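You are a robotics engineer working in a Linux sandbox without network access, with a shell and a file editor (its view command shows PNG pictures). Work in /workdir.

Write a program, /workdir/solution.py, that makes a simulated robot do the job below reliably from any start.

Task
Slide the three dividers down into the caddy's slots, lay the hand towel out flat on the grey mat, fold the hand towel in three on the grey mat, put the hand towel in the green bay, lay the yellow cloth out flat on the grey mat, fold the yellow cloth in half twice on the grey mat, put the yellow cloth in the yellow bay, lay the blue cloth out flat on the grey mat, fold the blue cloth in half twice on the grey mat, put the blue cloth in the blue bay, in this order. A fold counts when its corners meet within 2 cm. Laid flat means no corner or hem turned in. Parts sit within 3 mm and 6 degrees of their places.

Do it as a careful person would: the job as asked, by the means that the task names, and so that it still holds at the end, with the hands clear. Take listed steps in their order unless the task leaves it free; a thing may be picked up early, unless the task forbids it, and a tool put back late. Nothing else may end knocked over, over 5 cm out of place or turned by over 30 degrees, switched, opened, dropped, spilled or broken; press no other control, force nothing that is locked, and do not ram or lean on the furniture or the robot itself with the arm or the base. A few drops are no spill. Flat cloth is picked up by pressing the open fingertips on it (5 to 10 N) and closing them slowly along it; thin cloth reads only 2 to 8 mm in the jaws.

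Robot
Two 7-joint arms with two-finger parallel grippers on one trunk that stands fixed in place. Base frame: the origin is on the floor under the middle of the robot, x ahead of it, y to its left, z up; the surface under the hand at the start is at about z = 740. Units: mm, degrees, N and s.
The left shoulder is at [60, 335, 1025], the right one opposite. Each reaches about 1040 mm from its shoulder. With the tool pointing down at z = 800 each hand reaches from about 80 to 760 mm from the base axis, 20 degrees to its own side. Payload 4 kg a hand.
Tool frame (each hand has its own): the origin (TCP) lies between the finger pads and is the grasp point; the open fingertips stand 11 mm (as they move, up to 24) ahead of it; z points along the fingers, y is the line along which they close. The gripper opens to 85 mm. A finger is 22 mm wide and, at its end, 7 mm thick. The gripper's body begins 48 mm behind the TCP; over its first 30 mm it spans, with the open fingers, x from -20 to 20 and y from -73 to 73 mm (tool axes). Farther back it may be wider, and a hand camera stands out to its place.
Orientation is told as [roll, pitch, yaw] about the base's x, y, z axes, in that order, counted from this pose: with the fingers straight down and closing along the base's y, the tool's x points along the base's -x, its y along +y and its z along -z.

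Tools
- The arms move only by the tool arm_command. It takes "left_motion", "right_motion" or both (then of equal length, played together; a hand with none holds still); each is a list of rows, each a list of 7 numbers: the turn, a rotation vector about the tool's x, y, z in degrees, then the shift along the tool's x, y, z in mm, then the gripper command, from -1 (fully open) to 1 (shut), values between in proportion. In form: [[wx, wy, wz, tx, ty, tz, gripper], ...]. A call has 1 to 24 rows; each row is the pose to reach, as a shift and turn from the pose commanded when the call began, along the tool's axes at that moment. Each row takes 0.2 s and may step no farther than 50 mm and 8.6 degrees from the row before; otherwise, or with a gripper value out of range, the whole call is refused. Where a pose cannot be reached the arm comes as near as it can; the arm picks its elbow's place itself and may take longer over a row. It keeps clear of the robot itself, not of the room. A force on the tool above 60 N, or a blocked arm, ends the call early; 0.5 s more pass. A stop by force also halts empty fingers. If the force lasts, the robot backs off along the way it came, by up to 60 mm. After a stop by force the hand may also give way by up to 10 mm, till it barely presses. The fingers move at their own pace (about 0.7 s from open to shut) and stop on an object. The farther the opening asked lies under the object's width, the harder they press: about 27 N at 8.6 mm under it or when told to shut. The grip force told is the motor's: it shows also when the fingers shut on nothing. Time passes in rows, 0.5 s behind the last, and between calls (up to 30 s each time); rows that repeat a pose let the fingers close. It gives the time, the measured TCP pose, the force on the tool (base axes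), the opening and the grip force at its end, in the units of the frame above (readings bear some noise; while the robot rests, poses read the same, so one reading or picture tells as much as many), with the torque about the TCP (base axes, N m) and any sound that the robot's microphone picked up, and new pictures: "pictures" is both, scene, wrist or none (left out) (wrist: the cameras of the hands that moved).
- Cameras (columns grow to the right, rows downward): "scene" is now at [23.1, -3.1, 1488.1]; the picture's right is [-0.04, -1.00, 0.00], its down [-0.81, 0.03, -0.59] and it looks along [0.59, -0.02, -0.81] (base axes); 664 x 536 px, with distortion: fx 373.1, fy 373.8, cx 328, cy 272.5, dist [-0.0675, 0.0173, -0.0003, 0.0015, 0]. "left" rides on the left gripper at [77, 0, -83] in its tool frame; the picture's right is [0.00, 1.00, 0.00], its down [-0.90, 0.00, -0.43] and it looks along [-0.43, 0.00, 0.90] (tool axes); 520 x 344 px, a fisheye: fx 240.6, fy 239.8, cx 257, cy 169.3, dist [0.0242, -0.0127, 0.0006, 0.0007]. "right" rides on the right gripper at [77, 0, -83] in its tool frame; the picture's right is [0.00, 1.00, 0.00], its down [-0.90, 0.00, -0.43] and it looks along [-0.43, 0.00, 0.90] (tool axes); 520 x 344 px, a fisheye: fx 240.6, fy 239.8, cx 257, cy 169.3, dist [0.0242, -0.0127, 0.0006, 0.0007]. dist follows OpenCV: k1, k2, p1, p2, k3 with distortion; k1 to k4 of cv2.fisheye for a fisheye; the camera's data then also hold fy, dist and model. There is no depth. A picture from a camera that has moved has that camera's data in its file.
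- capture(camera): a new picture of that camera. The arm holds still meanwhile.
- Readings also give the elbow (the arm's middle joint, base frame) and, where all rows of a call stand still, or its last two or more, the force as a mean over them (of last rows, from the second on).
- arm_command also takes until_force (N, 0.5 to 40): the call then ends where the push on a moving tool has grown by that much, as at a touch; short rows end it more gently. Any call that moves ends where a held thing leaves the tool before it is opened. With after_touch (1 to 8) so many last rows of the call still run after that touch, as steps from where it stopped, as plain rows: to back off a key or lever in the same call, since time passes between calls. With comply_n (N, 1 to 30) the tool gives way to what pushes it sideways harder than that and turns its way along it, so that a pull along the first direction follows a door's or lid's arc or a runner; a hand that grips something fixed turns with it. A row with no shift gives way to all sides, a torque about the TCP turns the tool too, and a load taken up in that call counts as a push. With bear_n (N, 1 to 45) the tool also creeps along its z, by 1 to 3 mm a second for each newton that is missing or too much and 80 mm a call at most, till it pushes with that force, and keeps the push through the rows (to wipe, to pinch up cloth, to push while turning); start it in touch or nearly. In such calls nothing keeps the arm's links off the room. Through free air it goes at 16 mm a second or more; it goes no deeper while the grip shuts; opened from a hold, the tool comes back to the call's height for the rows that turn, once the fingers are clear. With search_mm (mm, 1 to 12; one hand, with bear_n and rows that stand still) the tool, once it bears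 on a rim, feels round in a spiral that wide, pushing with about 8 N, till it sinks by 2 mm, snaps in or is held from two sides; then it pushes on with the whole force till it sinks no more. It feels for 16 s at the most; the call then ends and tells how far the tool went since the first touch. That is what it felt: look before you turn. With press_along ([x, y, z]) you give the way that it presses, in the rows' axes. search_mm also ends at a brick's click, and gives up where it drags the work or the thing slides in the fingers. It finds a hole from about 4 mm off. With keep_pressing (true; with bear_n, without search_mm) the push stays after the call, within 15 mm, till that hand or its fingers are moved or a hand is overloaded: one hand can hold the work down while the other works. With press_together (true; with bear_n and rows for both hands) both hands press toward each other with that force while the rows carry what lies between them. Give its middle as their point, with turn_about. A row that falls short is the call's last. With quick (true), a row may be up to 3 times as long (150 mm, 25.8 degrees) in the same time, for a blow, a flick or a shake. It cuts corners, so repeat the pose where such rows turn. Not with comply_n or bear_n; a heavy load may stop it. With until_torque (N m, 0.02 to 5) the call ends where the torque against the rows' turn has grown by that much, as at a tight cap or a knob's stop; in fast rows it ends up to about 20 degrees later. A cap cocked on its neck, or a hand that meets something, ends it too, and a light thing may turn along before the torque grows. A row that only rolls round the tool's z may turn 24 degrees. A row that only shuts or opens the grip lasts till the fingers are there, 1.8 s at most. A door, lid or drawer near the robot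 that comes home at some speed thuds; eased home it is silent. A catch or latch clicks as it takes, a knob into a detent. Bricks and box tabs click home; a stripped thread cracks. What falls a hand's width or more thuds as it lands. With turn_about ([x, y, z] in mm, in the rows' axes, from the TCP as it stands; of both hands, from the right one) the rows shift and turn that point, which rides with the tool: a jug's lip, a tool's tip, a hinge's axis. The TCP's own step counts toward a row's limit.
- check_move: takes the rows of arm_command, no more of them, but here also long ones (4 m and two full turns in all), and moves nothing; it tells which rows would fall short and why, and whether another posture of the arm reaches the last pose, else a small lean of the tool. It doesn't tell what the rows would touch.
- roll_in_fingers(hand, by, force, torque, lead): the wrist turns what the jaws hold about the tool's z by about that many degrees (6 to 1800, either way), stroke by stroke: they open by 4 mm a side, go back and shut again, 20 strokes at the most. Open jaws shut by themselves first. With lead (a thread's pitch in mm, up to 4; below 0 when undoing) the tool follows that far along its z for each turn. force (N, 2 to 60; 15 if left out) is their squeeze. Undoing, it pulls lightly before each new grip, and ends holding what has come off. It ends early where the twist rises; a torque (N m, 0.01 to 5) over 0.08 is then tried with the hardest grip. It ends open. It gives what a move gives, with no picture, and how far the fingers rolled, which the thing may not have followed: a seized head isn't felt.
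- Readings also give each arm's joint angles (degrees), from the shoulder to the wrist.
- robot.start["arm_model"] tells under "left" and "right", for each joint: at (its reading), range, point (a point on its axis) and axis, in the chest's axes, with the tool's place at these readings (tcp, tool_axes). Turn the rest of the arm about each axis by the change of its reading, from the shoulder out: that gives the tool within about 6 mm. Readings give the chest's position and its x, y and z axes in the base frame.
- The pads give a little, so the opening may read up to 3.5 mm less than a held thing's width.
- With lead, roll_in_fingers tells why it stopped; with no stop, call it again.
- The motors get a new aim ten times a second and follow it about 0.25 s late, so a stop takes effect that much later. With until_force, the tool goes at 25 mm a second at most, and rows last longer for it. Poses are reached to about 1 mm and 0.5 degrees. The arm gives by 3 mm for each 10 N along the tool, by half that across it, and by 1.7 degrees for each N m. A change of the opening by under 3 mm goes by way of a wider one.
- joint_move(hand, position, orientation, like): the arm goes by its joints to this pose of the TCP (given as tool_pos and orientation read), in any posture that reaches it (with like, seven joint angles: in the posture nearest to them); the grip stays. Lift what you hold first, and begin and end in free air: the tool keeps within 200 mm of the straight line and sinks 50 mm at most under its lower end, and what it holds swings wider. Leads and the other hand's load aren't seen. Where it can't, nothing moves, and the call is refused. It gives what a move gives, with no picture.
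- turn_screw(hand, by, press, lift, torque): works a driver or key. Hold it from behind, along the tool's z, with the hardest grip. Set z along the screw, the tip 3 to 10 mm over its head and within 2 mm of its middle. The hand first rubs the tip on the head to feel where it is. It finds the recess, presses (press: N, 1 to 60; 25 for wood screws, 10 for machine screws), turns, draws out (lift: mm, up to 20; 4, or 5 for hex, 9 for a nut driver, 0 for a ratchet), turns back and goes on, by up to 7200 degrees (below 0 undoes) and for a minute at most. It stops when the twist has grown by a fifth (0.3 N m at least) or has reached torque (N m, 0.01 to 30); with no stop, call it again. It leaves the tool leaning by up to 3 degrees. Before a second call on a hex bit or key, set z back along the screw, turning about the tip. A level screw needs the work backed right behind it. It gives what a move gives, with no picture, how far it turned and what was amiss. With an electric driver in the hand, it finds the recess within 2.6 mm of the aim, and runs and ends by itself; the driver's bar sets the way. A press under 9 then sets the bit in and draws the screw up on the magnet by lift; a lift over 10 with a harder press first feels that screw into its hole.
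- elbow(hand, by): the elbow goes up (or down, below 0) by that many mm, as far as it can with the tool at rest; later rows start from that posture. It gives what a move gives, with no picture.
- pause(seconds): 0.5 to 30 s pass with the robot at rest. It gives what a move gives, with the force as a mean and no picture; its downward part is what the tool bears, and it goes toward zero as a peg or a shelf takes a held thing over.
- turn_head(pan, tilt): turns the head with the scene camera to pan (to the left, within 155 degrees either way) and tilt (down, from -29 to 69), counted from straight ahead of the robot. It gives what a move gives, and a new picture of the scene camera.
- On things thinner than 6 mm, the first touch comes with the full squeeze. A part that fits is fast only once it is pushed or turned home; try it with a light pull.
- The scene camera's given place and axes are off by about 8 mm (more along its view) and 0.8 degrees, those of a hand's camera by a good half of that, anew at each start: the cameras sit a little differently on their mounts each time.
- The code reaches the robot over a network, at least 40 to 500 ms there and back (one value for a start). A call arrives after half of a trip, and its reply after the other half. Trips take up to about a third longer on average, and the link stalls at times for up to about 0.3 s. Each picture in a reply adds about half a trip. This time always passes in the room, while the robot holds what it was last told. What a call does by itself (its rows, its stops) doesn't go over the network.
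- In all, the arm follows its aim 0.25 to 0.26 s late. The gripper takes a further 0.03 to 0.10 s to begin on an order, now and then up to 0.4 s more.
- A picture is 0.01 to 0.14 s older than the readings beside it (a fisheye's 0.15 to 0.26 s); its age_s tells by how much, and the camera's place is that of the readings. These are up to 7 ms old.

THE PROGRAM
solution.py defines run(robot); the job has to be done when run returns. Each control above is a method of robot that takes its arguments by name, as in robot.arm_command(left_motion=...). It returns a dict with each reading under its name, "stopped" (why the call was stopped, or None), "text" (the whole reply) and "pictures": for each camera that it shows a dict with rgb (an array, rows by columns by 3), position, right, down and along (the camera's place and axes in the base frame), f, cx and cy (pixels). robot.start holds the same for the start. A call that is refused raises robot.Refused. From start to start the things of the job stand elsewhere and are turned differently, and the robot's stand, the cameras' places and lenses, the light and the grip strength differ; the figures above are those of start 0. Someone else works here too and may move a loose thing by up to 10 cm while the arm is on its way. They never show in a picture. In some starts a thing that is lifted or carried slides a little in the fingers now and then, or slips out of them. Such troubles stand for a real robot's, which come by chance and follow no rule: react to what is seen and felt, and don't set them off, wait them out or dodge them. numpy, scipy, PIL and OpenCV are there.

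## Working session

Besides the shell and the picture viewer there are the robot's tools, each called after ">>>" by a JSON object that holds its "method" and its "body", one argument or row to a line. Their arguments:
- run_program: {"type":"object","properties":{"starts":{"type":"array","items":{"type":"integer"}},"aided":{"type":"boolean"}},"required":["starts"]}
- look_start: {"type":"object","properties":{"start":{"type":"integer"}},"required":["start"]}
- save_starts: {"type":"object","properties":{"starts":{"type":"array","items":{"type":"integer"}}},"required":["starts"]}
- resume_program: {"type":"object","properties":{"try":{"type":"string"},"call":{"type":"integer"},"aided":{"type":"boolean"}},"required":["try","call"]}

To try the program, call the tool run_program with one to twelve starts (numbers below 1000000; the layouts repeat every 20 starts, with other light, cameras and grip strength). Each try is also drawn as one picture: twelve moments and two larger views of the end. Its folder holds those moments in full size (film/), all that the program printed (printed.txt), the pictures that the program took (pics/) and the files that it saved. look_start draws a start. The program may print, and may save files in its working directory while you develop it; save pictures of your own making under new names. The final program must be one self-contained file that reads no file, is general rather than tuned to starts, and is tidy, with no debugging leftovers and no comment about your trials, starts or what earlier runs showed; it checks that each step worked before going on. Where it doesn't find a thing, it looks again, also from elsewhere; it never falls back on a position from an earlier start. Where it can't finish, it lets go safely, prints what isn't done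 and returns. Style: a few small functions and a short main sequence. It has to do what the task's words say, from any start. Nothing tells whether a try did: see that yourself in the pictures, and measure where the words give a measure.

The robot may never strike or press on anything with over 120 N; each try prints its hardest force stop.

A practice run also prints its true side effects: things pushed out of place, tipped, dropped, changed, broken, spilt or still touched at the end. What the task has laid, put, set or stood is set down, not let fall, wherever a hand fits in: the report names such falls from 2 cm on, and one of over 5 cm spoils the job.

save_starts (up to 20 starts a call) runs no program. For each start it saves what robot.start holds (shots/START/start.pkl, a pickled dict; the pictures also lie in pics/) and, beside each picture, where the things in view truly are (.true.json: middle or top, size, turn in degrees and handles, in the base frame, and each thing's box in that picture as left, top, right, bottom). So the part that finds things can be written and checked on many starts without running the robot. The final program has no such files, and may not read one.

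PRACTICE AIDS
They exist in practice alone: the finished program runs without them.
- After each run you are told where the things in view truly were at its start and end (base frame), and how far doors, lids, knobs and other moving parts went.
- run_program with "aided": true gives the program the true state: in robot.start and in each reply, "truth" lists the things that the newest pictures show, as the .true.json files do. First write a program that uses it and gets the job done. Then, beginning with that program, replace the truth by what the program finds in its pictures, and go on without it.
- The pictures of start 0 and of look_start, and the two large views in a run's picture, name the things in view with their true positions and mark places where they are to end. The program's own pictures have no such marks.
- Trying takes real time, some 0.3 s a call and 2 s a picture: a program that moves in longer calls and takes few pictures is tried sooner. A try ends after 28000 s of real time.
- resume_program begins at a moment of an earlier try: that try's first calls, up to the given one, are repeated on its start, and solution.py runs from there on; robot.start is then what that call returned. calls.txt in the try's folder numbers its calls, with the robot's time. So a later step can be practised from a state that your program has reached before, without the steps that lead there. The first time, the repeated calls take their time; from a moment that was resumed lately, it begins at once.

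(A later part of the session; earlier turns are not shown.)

```bash
cd /workdir && cat src/vision.py src/rig.py
```

```text
# ---------------------------------------------------------------- pictures

AXES = ("right", "down", "along")


class View:
    """A picture with its camera; mount is the camera's error (turn in rad, shift in mm, camera axes)."""

    def __init__(self, picture, mount=np.zeros(6)):
        self.rgb = picture["rgb"]
        axes = np.column_stack([picture[k] for k in AXES])
        self.axes = axes @ Rotation.from_rotvec(mount[:3]).as_matrix()
        self.origin = np.asarray(picture["position"]) + axes @ mount[3:]
        self.focal = np.array([picture["f"], picture.get("fy", picture["f"])])
        self.centre = np.array([picture["cx"], picture["cy"]])
        self.dist = np.asarray(picture.get("dist", np.zeros(5)), float)
        self.fisheye = picture.get("model") == "fisheye"
        rows, columns = np.indices(self.rgb.shape[:2])
        aside, below = np.abs(columns - self.centre[0]), rows - self.centre[1]
        inside = (np.hypot(aside, below) < 250) & (below < np.where(aside < 62, 140, np.clip(aside - 80, 32, 85)))
        self.clear = np.float32(inside | (not self.fisheye))    # 0 where a hand's open fingers or the lens's rim show

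    def project(self, points):
        """Pixels of base-frame points; those behind the camera land far outside the picture."""
        q = (np.asarray(points, float) - self.origin) @ self.axes
        if self.fisheye:
            r = np.hypot(q[..., 0], q[..., 1]) + 1e-9
            a = np.arctan2(r, q[..., 2])
            bent = a * np.polyval([*self.dist[3::-1], 1], np.minimum(a, 1.4) ** 2)
            flat = q[..., :2] * (bent / r)[..., None]
        else:
            k1, k2, p1, p2, k3 = self.dist
            x, y = np.moveaxis(q[..., :2] / np.maximum(q[..., 2:], 1e-3), -1, 0)
            s = np.minimum(x * x + y * y, 3.0)
            gain = 1 + s * (k1 + s * (k2 + s * k3))
            flat = np.stack([x * gain + 2 * p1 * x * y + p2 * (s + 2 * x * x),
                             y * gain + 2 * p2 * x * y + p1 * (s + 2 * y * y)], -1)
        return np.clip(flat * self.focal + self.centre, -1e4, 1e4)

    def rays(self, pixels):
        flat = ((np.asarray(pixels, float) - self.centre) / self.focal).reshape(-1, 1, 2)
        undo = cv2.fisheye.undistortPoints if self.fisheye else cv2.undistortPoints
        flat = undo(flat, np.eye(3), self.dist).reshape(-1, 2)
        rays = np.column_stack([flat, np.ones(len(flat))]) @ self.axes.T
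        return (rays / np.linalg.norm(rays, axis=1, keepdims=True)).reshape(*np.shape(pixels)[:-1], 3)

    def on_level(self, pixels, z):
        rays = self.rays(pixels)
        return self.origin + rays * ((z - self.origin[2]) / rays[..., 2:])

    def sample(self, image, points, outside=0):
        """The values of image, a picture of this camera, at a grid of base-frame points."""
        pixels = self.project(points).astype(np.float32)
        return cv2.remap(image, pixels[..., 0], pixels[..., 1], cv2.INTER_LINEAR, borderValue=outside)


def tint(rgb, colour):
    """How strongly each pixel has this colour: 0 or less for grey, over 0.2 for a bay or a cloth."""
    r, g, b = np.moveaxis(rgb.astype(np.float32), -1, 0)
    lead = {"green": g - np.maximum(r, b), "blue": np.minimum(b - g, (b - r) / 2),
            "yellow": (np.minimum(r, g) - b - 1.5 * np.abs(r - g)) * 0.8}[colour]
    return lead / (np.maximum(np.maximum(r, g), b) + 8)


def hues(rgb):
    """Each pixel's red and blue against its green, which light and shade leave as they are."""
    logs = np.log(rgb + np.float32(4))
    return logs[..., ::2] - logs[..., 1:2]


def lightness(rgb):
    """Brightness, in which the bays' colours count about as light as the mat."""
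    return (rgb * np.float32([1.3, 1.15, 1.0])).max(-1) + 1


def darkness(rgb):
    """1 where a pixel is as dark as a divider's face, 0 where it is as light as the mat, a bay or their shadows."""
    light = lightness(rgb)
    return np.clip((0.6 - light / np.percentile(light, 72)) / 0.2, 0, 1).astype(np.float32)


def matches(image, points, pattern, reach, yaws):
    """At each of a grid of points: how well pattern (weights over its own plane) fits the image, and at which yaw."""
    cell = points[1, 0, 0] - points[0, 0, 0]
    rim = np.round(np.asarray(reach) / cell).astype(int)
    padded = cv2.copyMakeBorder(image.astype(np.float32), rim[0], rim[0], rim[1], rim[1], cv2.BORDER_CONSTANT)
    around = grid(-rim * cell, rim * cell, cell)
    scores, turns = np.full(points.shape[:2], -np.inf), np.zeros(points.shape[:2])
    for yaw in yaws:
        weights = pattern(local([0, 0, yaw], around)).astype(np.float32)
        score = cv2.matchTemplate(padded, weights, cv2.TM_CCORR) / weights.clip(0).sum()
        turns[score > scores] = yaw
        scores = np.maximum(scores, score)
    return scores, turns


def peak(points, scores, turns):
    spot = np.unravel_index(scores.argmax(), scores.shape)
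    return np.array([*points[spot], turns[spot]]), scores[spot]


def lookup(image, points, spots):
    """The values at spots of an image that lies over a grid of points."""
    index = (np.asarray(spots) - points[0, 0]) / (points[1, 0, 0] - points[0, 0, 0])
    return ndimage.map_coordinates(image, np.moveaxis(index, -1, 0), np.float32, order=1, mode="nearest")


def fit_box(image, points, pose, half, give=(0, 0)):
    """Refines the pose of a box that is 1 in the image; a half size may change where give is 1.

    Returns the pose, the half sizes and the contrast across the outline.
    """
    def contrast(x):
        border = outline * (half + give * x[3:])
        inner, outer = (lookup(smooth, points, placed(x[:3], border + k * normals)) for k in (-1.3 * cell, 1.3 * cell))
        return np.mean(inner - outer)

    long, short = np.linspace(-0.94, 0.94, 24), np.linspace(-0.6, 0.6, 8)
    outline = np.array([(u, k) for k in (-1, 1) for u in long] + [(k, v) for k in (-1, 1) for v in short])
    normals = np.trunc(outline)
    smooth, cell = ndimage.gaussian_filter(image, 0.9), points[1, 0, 0] - points[0, 0, 0]
    x = np.array([*pose, 0, 0])
    for step in (3.0, 1.0):
        simplex = x + step * np.vstack([np.zeros(5), np.diag([1, 1, 0.6, 1, 1])])
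        x = minimize(lambda x: -contrast(x), x, method="Nelder-Mead", options={"initial_simplex": simplex}).x
    return x[:3], half + give * x[3:], contrast(x)


# ---------------------------------------------------------------- the robot

class Arm:
    """An arm's joints, for foreseeing where its elbow goes."""

    def __init__(self, model, chest):
        self.zero, self.axes, self.tool = np.array(model["at"]), np.array(model["axis"]), np.array(model["tool_axes"]).T
        self.links = np.diff([*model["point"], model["tcp"]], axis=0, prepend=[np.negative(chest)])

    def elbows(self, angles, poses):
        """The elbow's places as the tool goes through these poses with the least turning of the joints."""
        found = []
        for pose in np.repeat(poses, 2, axis=0):
            frames = [np.eye(3)]
            for turn in Rotation.from_rotvec(self.axes * (angles - self.zero)[:, None], degrees=True).as_matrix():
                frames.append(frames[-1] @ turn)
            points = np.einsum("nij,nj->ni", frames, self.links).cumsum(0)
            axes = np.einsum("nij,nj->ni", frames[:-1], self.axes)
            rates = np.vstack([np.cross(axes, points[-1] - points[:-1]).T / 300, axes.T])
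            error = [*(pose[:3] - points[-1]) / 300, *Rotation.from_matrix(tool_axes(pose) @ (frames[-1] @ self.tool).T).as_rotvec()]
            angles = angles + np.degrees(rates.T @ np.linalg.solve(rates @ rates.T + 2e-3 * np.eye(6), error)).clip(-12, 12)
            found.append(points[3])
        return found[1::2]


def in_steps(paths, speed):
    """Paths of equally many poses, cut into steps that take one row each."""
    steps = [np.diff(path, axis=0) for path in paths]
    counts = np.max([np.maximum(length(s[:, :3]) / (0.2 * speed), length(s[:, 3:]) / 7.0) for s in steps], axis=0)
    marks = np.concatenate([[0], *[i + np.arange(1, n + 1) / n for i, n in enumerate(np.ceil(counts - 0.02).clip(1))]])
    return [np.column_stack([np.interp(marks, range(len(path)), column) for column in path.T]) for path in paths]


def schedule(costs):
    """The cheapest way from the first corner of a table to the last, going on by a row, a column or both; and its cost."""
    best = {(0, 0): (0.0, [(0, 0)])}
    for i, j in list(np.ndindex(costs.shape))[1:]:
        cost, way = min((best[at] for at in ((i - 1, j - 1), (i - 1, j), (i, j - 1)) if at in best), key=lambda b: b[0])
        best[i, j] = cost + costs[i, j], way + [(i, j)]
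    return best[costs.shape[0] - 1, costs.shape[1] - 1]


class Rig:
    """The robot, driven by poses in the base frame."""

    def __init__(self, robot):
        self.robot, self.last = robot, robot.start
        self.opening = dict.fromkeys(HANDS, OPEN)
        self.mounts = {camera: np.zeros(6) for camera in (*HANDS, "scene")}
        self.arms = {hand: Arm(robot.start["arm_model"][hand], robot.start["chest position"]) for hand in HANDS}
        self.seats = {}
        for hand in HANDS:
            picture, pose = robot.start["pictures"][hand], self.pose(hand)
            self.seats[hand] = np.array([picture["position"] - pose[:3], *[picture[k] for k in AXES]]) @ tool_axes(pose)

    def pose(self, hand):
        return np.array([*self.last[hand + "_tool_pos"], *self.last[hand + "_orientation"]], float)

    def width(self, hand):
        return self.last[hand + "_width"]

    def force(self, hand):
        return np.array(self.last.get(hand + "_mean force", self.last[hand + "_contact_force"]), float)

    def unwound(self, hand, poses):
        """The hand's pose and then these, with yaws that lead the wrist round the way that is free."""
        path = np.vstack([self.pose(hand), poses])
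        winds = np.array([wind(hand, pose) for pose in path])
        guess = 185 - self.last[hand + "_joint angles"][6]
        winds[0] = guess + wrap(winds[0] - guess)
        for i in range(1, len(path)):
            short = wrap(path[i, 5] - path[i - 1, 5])
            near = winds[i - 1] + SIDE[hand] * short
            winds[i] = near + wrap(winds[i] - near) if abs(short) < 20 else winds[i]
            path[i, 5] = path[i - 1, 5] + short + SIDE[hand] * 360 * round((winds[i] - near) / 360)
        return path

    def move(self, goals, speed=220.0, opening=None, rest=0, **options):
        """Takes the hands together through their poses (one or a list each). Tells why it stopped early, or None."""
        paths = dict(zip(goals, in_steps([self.unwound(hand, poses) for hand, poses in goals.items()], speed)))
        count = len(paths[next(iter(goals))]) - 1
        order = np.arange(1, count + rest + 1).clip(0, count)
        self.opening.update({hand: opening for hand in goals if opening is not None})
        for part in np.array_split(order, -(-len(order) // 24)):
            if self.command({hand: self.rows(hand, path[part]) for hand, path in paths.items()}, **options):
                break
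        return self.last["stopped"]

    def route(self, goals):
        """Poses, row by row, that take both hands to their goals past each other; and how near that brings the arms."""
        options = {hand: [] for hand in HANDS}
        for hand, goal in goals.items():
            ends = self.pose(hand), goal
            asides = [shifted(end, *unit(PARK[hand][:2] - end[:2]) * min(length(PARK[hand][:2] - end[:2]), 160), 30) for end in ends]
            for poses in ([goal], [asides[0], goal], [asides[1], goal], [*asides, goal]):
                path, = in_steps([self.unwound(hand, poses)], 240)
                elbows = self.arms[hand].elbows(np.array(self.last[hand + "_joint angles"]), path)
                options[hand].append((path, np.array([balls(hand, *step) for step in zip(path, elbows)])))
        plans = []
        for (left, left_balls), (right, right_balls) in product(*options.values()):
            depth = overlaps(left_balls[:, None], right_balls[None]).max((2, 3))
            cost, way = schedule(1 + ((depth + 25).clip(0) / 12) ** 2)
            i, j = np.transpose(way)
            plans.append((cost, {"left": left[i[1:]], "right": right[j[1:]]}, depth[i, j].max() - max(depth[0, 0], 0)))
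            if depth[i, j].max() < -25:
                break
        return min(plans, key=lambda plan: plan[0])[1:]

    def swing(self, hand, pose):
        """Takes a hand through free air to a pose, into the posture with the elbow up, which plain moves drift away from."""
        like = [-SIDE[hand] * bearing(pose[:2] - SHOULDER[hand][:2]) - 10, 35, -12, 85, 5, 60, 185 - wind(hand, pose)]
        try:
            self.last = self.robot.joint_move(hand=hand, position=pose[:3].tolist(), orientation=wrap(pose[3:]).tolist(),
                                              like=list(map(float, like)))
        except self.robot.Refused:
            self.move({hand: pose})

    def rows(self, hand, poses):
        """Rows for arm_command; if the arm lags far behind the first pose, the gap is closed bit by bit."""
        now = self.pose(hand)
        axes, rows = tool_axes(now), []
        for pose in np.asarray(poses):
            turn = Rotation.from_matrix(axes.T @ tool_axes(pose)).as_rotvec(degrees=True)
            row = np.concatenate([turn, (pose[:3] - now[:3]) @ axes])
            before = rows[-1] if rows else np.zeros(6)
            step = row - before
            rows.append(before + step / max(1.0, length(step[:3]) / 8.4, length(step[3:]) / 49.0))
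        return [[*map(float, row), grip_command(self.opening[hand])] for row in rows]

    def command(self, rows, **options):
        self.last = self.robot.arm_command(**{hand + "_motion": r for hand, r in rows.items()}, **options)
        return self.last["stopped"]

    def grip(self, hands, opening, rows=2, slides=None, **options):
        """Moves the fingers to an opening over so many rows, with the hands at rest or sliding level by slides."""
        motions = {}
        for hand in hands:
            slide = np.append(slides[hand] if slides else (0, 0), 0) @ tool_axes(self.pose(hand))
            steps = np.linspace([0, 0, 0, self.opening[hand]], [*slide, opening], rows + 1)[[*range(1, rows + 1), -1]]
            motions[hand] = [[0.0, 0.0, 0.0, *map(float, step[:3]), grip_command(step[3])] for step in steps]
            self.opening[hand] = opening
        return self.command(motions, **options)

    def settle(self, *hands):
        """Brings an elbow that has drifted aside back up."""
        for hand in hands:
            sunk = limbs(hand, self.pose(hand))[1][2] - self.last[hand + "_elbow"][2]
            if sunk > 25:
                self.last = self.robot.elbow(hand=hand, by=float(sunk))

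    def picture(self, camera):
        """A new picture; a hand's camera is placed by the hand's own reading, so that seeing and moving agree."""
        picture = dict(self.robot.capture(camera=camera)["pictures"][camera])
        if camera in HANDS:
            pose = self.pose(camera)
            seat = self.seats[camera] @ tool_axes(pose).T
            picture.update(zip(AXES, seat[1:]), position=pose[:3] + seat[0])
        return picture

    def look(self, camera):
        return View(self.picture(camera), self.mounts[camera])

    def viewpoint(self, hand, eye, yaw, pitch=0.0):
        """The hand's pose that has its camera at eye."""
        pose = np.array([0, 0, 0, 0, pitch, yaw], float)
        pose[:3] = eye - tool_axes(pose) @ self.seats[hand][0]
        return pose

    def overlook(self, hand, point, height, yaw, pitch=0.0, aim=16.0):
        """The hand's pose that has its camera so high over a point, which it sees aim degrees off the fingers' line."""
        back = height * np.tan(np.radians(aim - pitch)) * heading(yaw)
        return self.viewpoint(hand, point + np.array([*-back, height]), yaw, pitch)

    def travel(self, goals, clear, **options):
        """Moves the hands by way of the height clear, or higher."""
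        routes = {}
        for hand, goal in goals.items():
            now = self.pose(hand)
            routes[hand] = [shifted(now, dz=max(clear - now[2], 0)), shifted(goal, dz=max(clear - goal[2], 0)), goal]
        return self.move(routes, **options)


def grip_command(opening):
    return float(np.clip(1 - 2 * opening / OPEN, -1, 1))
```

```bash
cd /workdir && cat src/caddy.py src/sight.py
```

```text
# ---------------------------------------------------------------- the caddy

# In the caddy's own frame: each bay's middle and half sizes, and the middles of the slots.
BAYS = {"green": ((89.0, 0.0), (74.0, 177.0)), "yellow": ((-76.0, -90.0), (87.0, 87.0)),
        "blue": ((-76.0, 90.0), (87.0, 87.0))}
SLOTS = ((13.0, -91.0), (-77.6, 0.0), (13.0, 91.0))
CADDY_HALF = np.array([167.0, 181.0])
POST = np.array([13.0, 0.0])
FLOOR, RIM = 4.0, 34.0              # heights over the mat
# Views for calibration: the camera's place (outward from the shoulder, aside, up) and the wrist's turn.
SURVEY_VIEWS = ((-150, 0, 210, 45), (-50, -140, 170, 100), (0, 0, 230, 150), (90, 0, 190, 200), (-50, 140, 170, 270))
TABLE = grid((100, -800), (1100, 800), 5.0)


def rough_caddy(view, z):
    """The caddy's pose from the pattern of its bays, and the share of that pattern that is seen."""
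    top = view.sample(view.rgb, at_height(TABLE, z))
    return peak(TABLE, *matches(np.dstack([tint(top, colour) > 0.17 for colour in BAYS]), TABLE,
                                lambda p: np.dstack([(np.abs(p - mid) < half).all(-1) for mid, half in BAYS.values()]),
                                (250, 250), range(-180, 180, 4)))


def bay_edges(view, pose, z, span):
    """The bays' edges in a picture: points in the caddy's frame, their outward normals, the pixels where they show."""
    found = []
    eye, steps, light = local(pose, view.origin), np.linspace(-span, span, 41), view.rgb.max(2)
    for colour, (mid, half) in BAYS.items():
        strength = tint(view.rgb, colour)
        for axis, sign in ((0, 1), (0, -1), (1, 1), (1, -1)):
            normal = np.eye(2)[axis] * sign
            along = np.arange(14 - half[1 - axis], half[1 - axis] - 13, 8.0)
            points = mid + normal * half[axis] + np.outer(along, np.eye(2)[1 - axis])
            if CADDY_HALF[axis] - 8 < points[0] @ normal < eye @ normal:
                continue
            points, facing = points[length(points - POST) > 25], (points[0] - eye) @ normal > 25
            lines = at_height(placed(pose, points[:, None] + steps[:, None] * normal), z)
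            for point, line, row, lit in zip(points, view.project(lines), view.sample(strength, lines, np.nan),
                                             view.sample(light, lines)):
                dim, coloured = lit.min() < 0.55 * lit[0], row[:5].mean() > 0.17
                row = row * lit if dim else row
                level = row[:5].mean()
                if coloured and np.isfinite(row).all() and row[-3:].min() < level / 3 < row[0] / 2 and (facing or not dim):
                    k = np.argmax(row < level / 2)
                    share = (row[k - 1] - level / 2) / (row[k - 1] - row[k])
                    found.append((point, normal, line[k - 1] + share * (line[k] - line[k - 1])))
    return [np.array(column) for column in zip(*found)]


def fit_caddy(pictures, pose, z, mount, calibrate=False, spans=(22, 8, 4), doubt=6.0):
    """The caddy's pose from one camera's pictures, with that camera's mount; the pose is None if they don't fit."""
    def unpack(x):
        return x[:3], x[4:] if calibrate else mount

    def misfit(x):
        pose, mount = unpack(x)
        errors = [mount / ([0.02] * 3 + [12.0] * 3), [x[3] + 0.4], (pose - start) * [1, 1, 3] / doubt]
        for picture, (points, normals, pixels) in edges:
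            view = View(picture, mount)
            seen = view.on_level(pixels, z)
            gaps = ((local(pose, seen) - points) * normals).sum(1)
            errors.append(gaps * view.focal[0] / length(seen - view.origin) - x[3])
        return np.concatenate(errors)

    start, x = pose, np.concatenate([pose, [0.0], mount if calibrate else []])
    for span in spans:
        edges = [(p, bay_edges(View(p, unpack(x)[1]), x[:3], z, span)) for p in pictures]
        edges = [(picture, found) for picture, found in edges if found]
        fit = least_squares(misfit, x, loss="soft_l1", f_scale=0.4, x_scale="jac", max_nfev=25)
        x = fit.x
    near = np.abs(fit.fun[10:]) < 0.8
    sound = edges and near.mean() > 0.5 and np.abs(np.vstack([found[1] for _, found in edges]))[near].sum(0).min() >= 6
    return unpack(x) if sound else (None, mount)


def bare_mat(view, z, caddy):
    """Which points of TABLE show nothing but the mat, which is the plain grey surface round the caddy."""
    top = cv2.GaussianBlur(view.sample(view.rgb, at_height(TABLE, z)).astype(np.float32), (0, 0), 0.7)
    hue, beyond = hues(top), (np.abs(local(caddy, TABLE)) - CADDY_HALF).max(-1)
    plain = (ndimage.gaussian_gradient_magnitude(np.log(top[..., 1] + 4), 0.7) < 0.035) & (beyond > 0)
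    near = plain & (beyond > 30) & (beyond < 250) & (length(hue) < 0.25) & (top.max(-1) > 70)
    return largest(plain & (length(hue - np.median(hue[near], axis=0)) < 0.08))


def largest(mask):
    labels, count = ndimage.label(mask)
    return labels == np.bincount(labels[mask]).argmax() if count else mask


class Room:
    """What is known of the workplace."""

    def __init__(self, rig):
        self.rig = rig
        self.mat = 740.0
        self.caddy = None
        self.sure = False           # whether a hand's camera has confirmed the caddy's pose
        self.free = None            # where on TABLE the mat shows
        self.blocked = np.zeros(TABLE.shape[:2], bool)      # where the cloth in hand has no room
        self.filled = []

    def park(self, *hands):
        """Lifts the hands clear, and only then opens them and takes them out of the head camera's way."""
        rig = self.rig
        for hand in hands:
            for _ in range(3):
                now = rig.pose(hand)
                if length(now[:3] - PARK[hand][:3]) < 10:
                    break
                clear = shifted(now, dz=max(self.mat + 150 - now[2], 0))
                if now[2] < self.mat + 140 and rig.move({hand: clear}):
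                    continue
                if rig.opening[hand] < OPEN:
                    rig.grip([hand], OPEN, rows=1)
                rig.swing(hand, PARK[hand])

    def reach(self, poses, opening):
        """Takes the empty hands through free air to these poses; a hand that has none gets out of the other's way."""
        rig, goals = self.rig, {**PARK, **poses}
        if "right" not in poses and goals["left"][1] > 60:
            goals["right"] = STANDBY
        low = [hand for hand in HANDS if rig.pose(hand)[2] < self.mat + 90]
        if low:
            rig.move({hand: shifted(rig.pose(hand), dz=self.mat + 110 - rig.pose(hand)[2]) for hand in low})
        paths, depth = rig.route(goals)
        if depth > 5:
            print("ROUTE", round(depth), [rig.pose(hand) for hand in HANDS], goals)
        if depth > 20:
            raise Trouble("the arms are in each other's way")
        if rig.move(paths, 245, opening, rest=1):
            raise Trouble("a hand was stopped on its way")
        rig.settle(*HANDS)

    def find_caddy(self):
        """Finds the caddy with the head's camera, turning the head if need be."""
        for turn in (None, (-30, 50), (30, 50), (0, 55)):
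            if turn:
                self.rig.last = self.rig.robot.turn_head(pan=turn[0], tilt=turn[1])
            pose, share = rough_caddy(self.rig.look("scene"), self.mat + FLOOR)
            if share > 0.45:
                if not self.sure or length(pose[:2] - self.caddy[:2]) > 25 or abs(wrap(pose[2] - self.caddy[2])) > 8:
                    self.caddy = pose
                return
        raise Trouble("the caddy is not to be seen")

    def map_mat(self, view, hidden=False):
        """Notes where the mat is free, its faint printed lines included. What lies under a cloth is as it was."""
        bare = bare_mat(view, self.mat, self.caddy)
        self.free = bare | ~ndimage.binary_opening(~bare, np.ones((3, 3)), border_value=1)
        self.blocked = np.where(hidden, self.blocked, ~self.free) | (np.abs(local(self.caddy, TABLE)) < CADDY_HALF + 3).all(-1)

    def on_mat(self, points, margin=0):
        """Which points lie within the outline of the free mat and the caddy, or a margin beyond it."""
        known = self.free | (np.abs(local(self.caddy, TABLE)) < CADDY_HALF).all(-1)
        hull = cv2.fillConvexPoly(np.zeros(known.shape, np.float32), cv2.convexHull(cv2.findNonZero(np.uint8(known))), 1)
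        return lookup(np.float32(5 * ndimage.distance_transform_edt(hull == 0) <= margin), TABLE, points) > 0.5

    def free_spot(self, half, wish):
        """The middle, nearest to wish, of an upright box of free mat; where there is none, of the freest box."""
        size = 2 * np.round(np.asarray(half) / 5).astype(int) + 1
        taken = ndimage.uniform_filter(np.float32(self.blocked), size, mode="constant", cval=1) * size.prod()
        cost = 20 * np.maximum(taken - 2, 0) + length(TABLE - wish)
        return TABLE[np.unravel_index(cost.argmin(), cost.shape)]

    def feel_floor(self, hand):
        """Learns the mat's height by touching the floor of the green bay."""
        spot = placed(self.caddy, BAYS["green"][0])
        above = np.array([*spot, self.mat + 70, 0, 0, bearing(spot - SHOULDER[hand][:2]) + SIDE[hand] * 70])
        self.rig.travel({hand: above}, self.mat + 130, opening=0)
        if not self.rig.move({hand: shifted(above, dz=-80)}, speed=20, until_force=3):
            raise Trouble("the caddy's floor was not felt")
        self.mat = self.rig.pose(hand)[2] + 0.3 * self.rig.force(hand)[2] - TIP - FLOOR
        self.rig.move({hand: above}, opening=OPEN)

    def calibrate(self, hand):
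        """Learns how a hand's camera sits on its mount from several views of the caddy."""
        rig, pictures = self.rig, []
        away = bearing(self.caddy[:2] - SHOULDER[hand][:2])
        for out, aside, height, turn in SURVEY_VIEWS:
            eye = at_height(placed([*self.caddy[:2], away], (out, aside * SIDE[hand])), self.mat + height)
            rig.move({hand: rig.viewpoint(hand, eye, away + SIDE[hand] * turn)}, opening=OPEN, rest=1)
            pictures.append(rig.picture(hand))
        pose, rig.mounts[hand] = fit_caddy(pictures, self.caddy, self.mat + FLOOR, rig.mounts[hand], True, (30, 12, 6, 4))
        self.sure = pose is not None
        if self.sure:
            self.caddy = pose
        return self.sure

    def survey(self):
        """Finds the caddy and the mat's height, and calibrates the hands' cameras on the caddy."""
        self.park(*HANDS)
        self.find_caddy()
        self.map_mat(self.rig.look("scene"))
        self.feel_floor("right")
        for hand in ("right", "left"):
            for _ in range(3):
                done = self.calibrate(hand)
                self.park(hand)
                if done:
                    break
                self.find_caddy()
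            else:
                raise Trouble(f"the {hand} camera could not be calibrated")
        self.calibrate_head()

    def calibrate_head(self):
        rig = self.rig
        rig.mounts["scene"] = fit_caddy([rig.picture("scene")], self.caddy, self.mat + FLOOR, np.zeros(6), True, (30, 12, 6), 0.05)[1]


# ---------------------------------------------------------------- seeing cloth

SIZES = {"green": np.array([346.0, 246.0]), "yellow": np.array([245.0, 245.0]), "blue": np.array([245.0, 245.0])}
HUES = {"green": (-0.475, -0.38), "yellow": (0.215, -0.87), "blue": (-0.415, 0.43)}     # against the mat's
Corner = namedtuple("Corner", "tip at score")


class Outline:
    """A cloth's outline on the mat, counter-clockwise in steps of 1 mm, with the shading inside it."""

    def __init__(self, mask, points, top):
        self.mask, self.grid = mask, points
        self.shade = ndimage.gaussian_filter(np.log(top[..., 1] + 4.0), 1.0)
        cell = points[1, 0, 0] - points[0, 0, 0]
        self.depth = cell * ndimage.distance_transform_edt(mask)
        rim = max(cv2.findContours(np.uint8(mask), cv2.RETR_EXTERNAL, cv2.CHAIN_APPROX_NONE)[0], key=len)[:, 0, ::-1]
        rim = ndimage.gaussian_filter1d(points[0, 0] + cell * rim, 1.2, axis=0, mode="wrap")
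        rim = np.vstack([rim, rim[:1]])
        rim = rim if cv2.contourArea(np.float32(rim), True) > 0 else rim[::-1]
        run = np.concatenate([[0], length(np.diff(rim, axis=0)).cumsum()])
        self.rim = np.column_stack([np.interp(np.arange(run[-1]), run, column) for column in rim.T])
        self.area = mask.sum() * cell ** 2
        self.middle = points[mask].mean(0)

    def stretch(self, first, last):
        return self.rim.take(range(first, last + 1) if first < last else range(first, last - 1, -1), 0, mode="wrap")

    def nearest(self, point):
        return self.rim[length(self.rim - point).argmin()]

    def edge(self, at):
        """A point of the outline and the way that is outward there."""
        piece = self.stretch(at - 10, at + 10)
        return piece[10], bearing(piece[-1] - piece[0]) - 90

    def bow(self, first, last):
        """How far a stretch of the outline strays from a straight line."""
        piece = self.stretch(first, last)
        return np.abs(local([*piece[0], bearing(piece[-1] - piece[0])], piece)[:, 1]).max()

    def corners(self):
        """The outline's tips, those first that look most like the cloth's own corners."""
        ahead, behind = np.roll(self.rim, -18, 0) - self.rim, self.rim - np.roll(self.rim, 18, 0)
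        turns = wrap(bearing(ahead.T) - bearing(behind.T))
        tips = np.flatnonzero((turns == ndimage.maximum_filter1d(turns, 31, mode="wrap")) & (turns > min(35, turns.max() - 1)))
        return sorted((Corner(self.rim[at], at, self.cornerness(at)) for at in tips), key=lambda corner: -corner.score)

    def cornerness(self, at):
        """A cloth's own corner is sharp, square, straight-edged and evenly lit; a fold's is seldom all of that."""
        arms = [self.stretch(at + 5 * k, at + 34 * k) for k in (-1, 1)]
        ways = [unit(arm[15:].mean(0) - arm[:15].mean(0)) for arm in arms]
        normals = np.array([(-way[1], way[0]) for way in ways])
        bent = max(np.std(arm @ normal) for arm, normal in zip(arms, normals))
        tip = np.linalg.lstsq(normals, [arm.mean(0) @ normal for arm, normal in zip(arms, normals)], rcond=None)[0]
        blunt = length(self.stretch(at - 10, at + 10) - tip).min()
        angle = np.degrees(np.arccos(np.clip(ways[0] @ ways[1], -1, 1)))
        near = self.shade[(self.depth > 4) & (length(self.grid - self.rim[at]) < 55)]
        uneven = np.ptp(np.percentile(near, (2, 98))) if near.size else 1.0
        shape = np.exp(-((angle - 90) / 16) ** 2 - (bent / 0.9) ** 2 - (max(blunt - 2, 0) / 2.5) ** 2)
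        return shape * (0.4 + 0.6 * np.exp(-(uneven / 0.17) ** 2))

    def figure(self, way):
        """The corners of the four-sided figure that fits best: rear left, rear right, front right, front left along way."""
        middle, _, turn = cv2.minAreaRect(np.float32(self.rim))
        lines = []
        for outward in way + wrap(turn - way, 90) + np.array([90, 180, 270, 0]):
            out, along = local([*middle, outward], self.rim).T
            side = (out / out.max() > np.abs(along) / along.max()) & (np.abs(along) < 0.88 * along.max())
            slope, offset = np.polyfit(along[side], out[side], 1) if side.sum() > 9 else (0, out.max())
            normal = placed([0, 0, outward], (1, -slope))
            lines.append([*normal, -offset - normal @ middle])
        crossings = np.cross(lines, np.roll(lines, -1, 0))
        return crossings[:, :2] / crossings[:, 2:]

    def misfit(self, figure):
        """How far the outline and a figure's border lie apart at the most."""
        border = np.linspace(figure, np.roll(figure, 1, 0), 120).reshape(-1, 1, 2)
        gaps = length(border - self.rim)
        return max(gaps.min(0).max(), gaps.min(1).max())


def likeness(room, view, colour):
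    """For each pixel: 0 if it has the mat's hue, 1 if it has this cloth's, under a half for all else."""
    hue, table = hues(view.rgb), at_height(TABLE, room.mat)
    mat = np.median(view.sample(hue, table)[room.free & (view.sample(view.clear, table) > 0.9)], axis=0)
    along, across = np.moveaxis(local([*mat, bearing(HUES[colour])], hue) / length(HUES[colour]), -1, 0)
    return np.float32(along - 1.5 * np.maximum(np.abs(across) - 0.15, 0)) * view.clear


def trace(room, view, colour, points):
    """The outline of the cloth of this colour, outside the caddy, on a grid of points; None if it isn't there."""
    level = at_height(points, room.mat + 3)
    like = view.sample(likeness(room, view, colour), level)
    outside = (np.abs(local(room.caddy, points)) > CADDY_HALF + 4).any(-1) & room.on_mat(points, 60)
    core = largest(ndimage.binary_opening((like > 0.7) & outside, iterations=2))
    mask = ndimage.binary_fill_holes(largest((like > 0.48) & ndimage.binary_dilation(core, iterations=5) & outside))
    if mask.mean() * np.ptp(points, axis=(0, 1)).prod() > 2500:
        return Outline(mask, points, view.sample(view.rgb, level))


def spot_cloth(room, colour):
    """A cloth's outline as the head's camera sees it, with the hands out of the way."""
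    room.reach(PARK, OPEN)
    for turn in (None, (25, 50), (-25, 50), (0, 55)):
        if turn:
            room.rig.last = room.rig.robot.turn_head(pan=turn[0], tilt=turn[1])
        view = room.rig.look("scene")
        outline = trace(room, view, colour, TABLE)
        if outline:
            room.map_mat(view, ndimage.binary_dilation(outline.mask, iterations=5))
            return outline
    raise Trouble(f"the {colour} cloth is not to be seen")


def look_down(room, rim, margin):
    """A view from above of all within a margin of these points, by the nearer hand; the other one stands aside."""
    rig = room.rig
    hand = min(HANDS, key=lambda h: length(rim.mean(0) - SHOULDER[h][:2]))
    poses = []
    for yaw, pitch in product(range(0, 360, 15), (0, 10, 20)):
        low, high = np.percentile(local([0, 0, yaw], rim), (0, 100), axis=0)
        middle, half = placed([0, 0, yaw], (low + high) / 2), (high - low) / 2 + margin
        poses.append(rig.overlook(hand, at_height(middle, room.mat), max(2.25 * half[0], 1.3 * half[1], 230), yaw, pitch, 9))
    room.reach({hand: min(poses, key=lambda p: 10 * strain(hand, p) + p[2] + 2 * abs(p[4] - 10)
                          + 0.5 * abs(wind(hand, p) - 200) + 0.3 * abs(wind(hand, p) - wind(hand, rig.pose(hand))))}, OPEN)
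    return rig.look(hand)


def view_cloth(room, colour, rim=None):
    """A cloth's outline as a hand's camera sees it; rim is where it should be, if that is known."""
    for margin in (30, 50, 70, 90):
        rim = spot_cloth(room, colour).rim if rim is None else rim
        view = look_down(room, rim, margin)
        outline = trace(room, view, colour, grid(rim.min(0) - 130, rim.max(0) + 130, 1.0))
        rim = outline and outline.rim
        if outline and not outline.mask[[0, -1]].any() and not outline.mask[:, [0, -1]].any():
            outline.view = view
            if view.sample(cv2.erode(view.clear, np.ones((7, 7)), borderValue=0), at_height(rim, room.mat + 3)[None]).min() > 0.5:
                return outline
    raise Trouble(f"the {colour} cloth is not to be seen whole")
```

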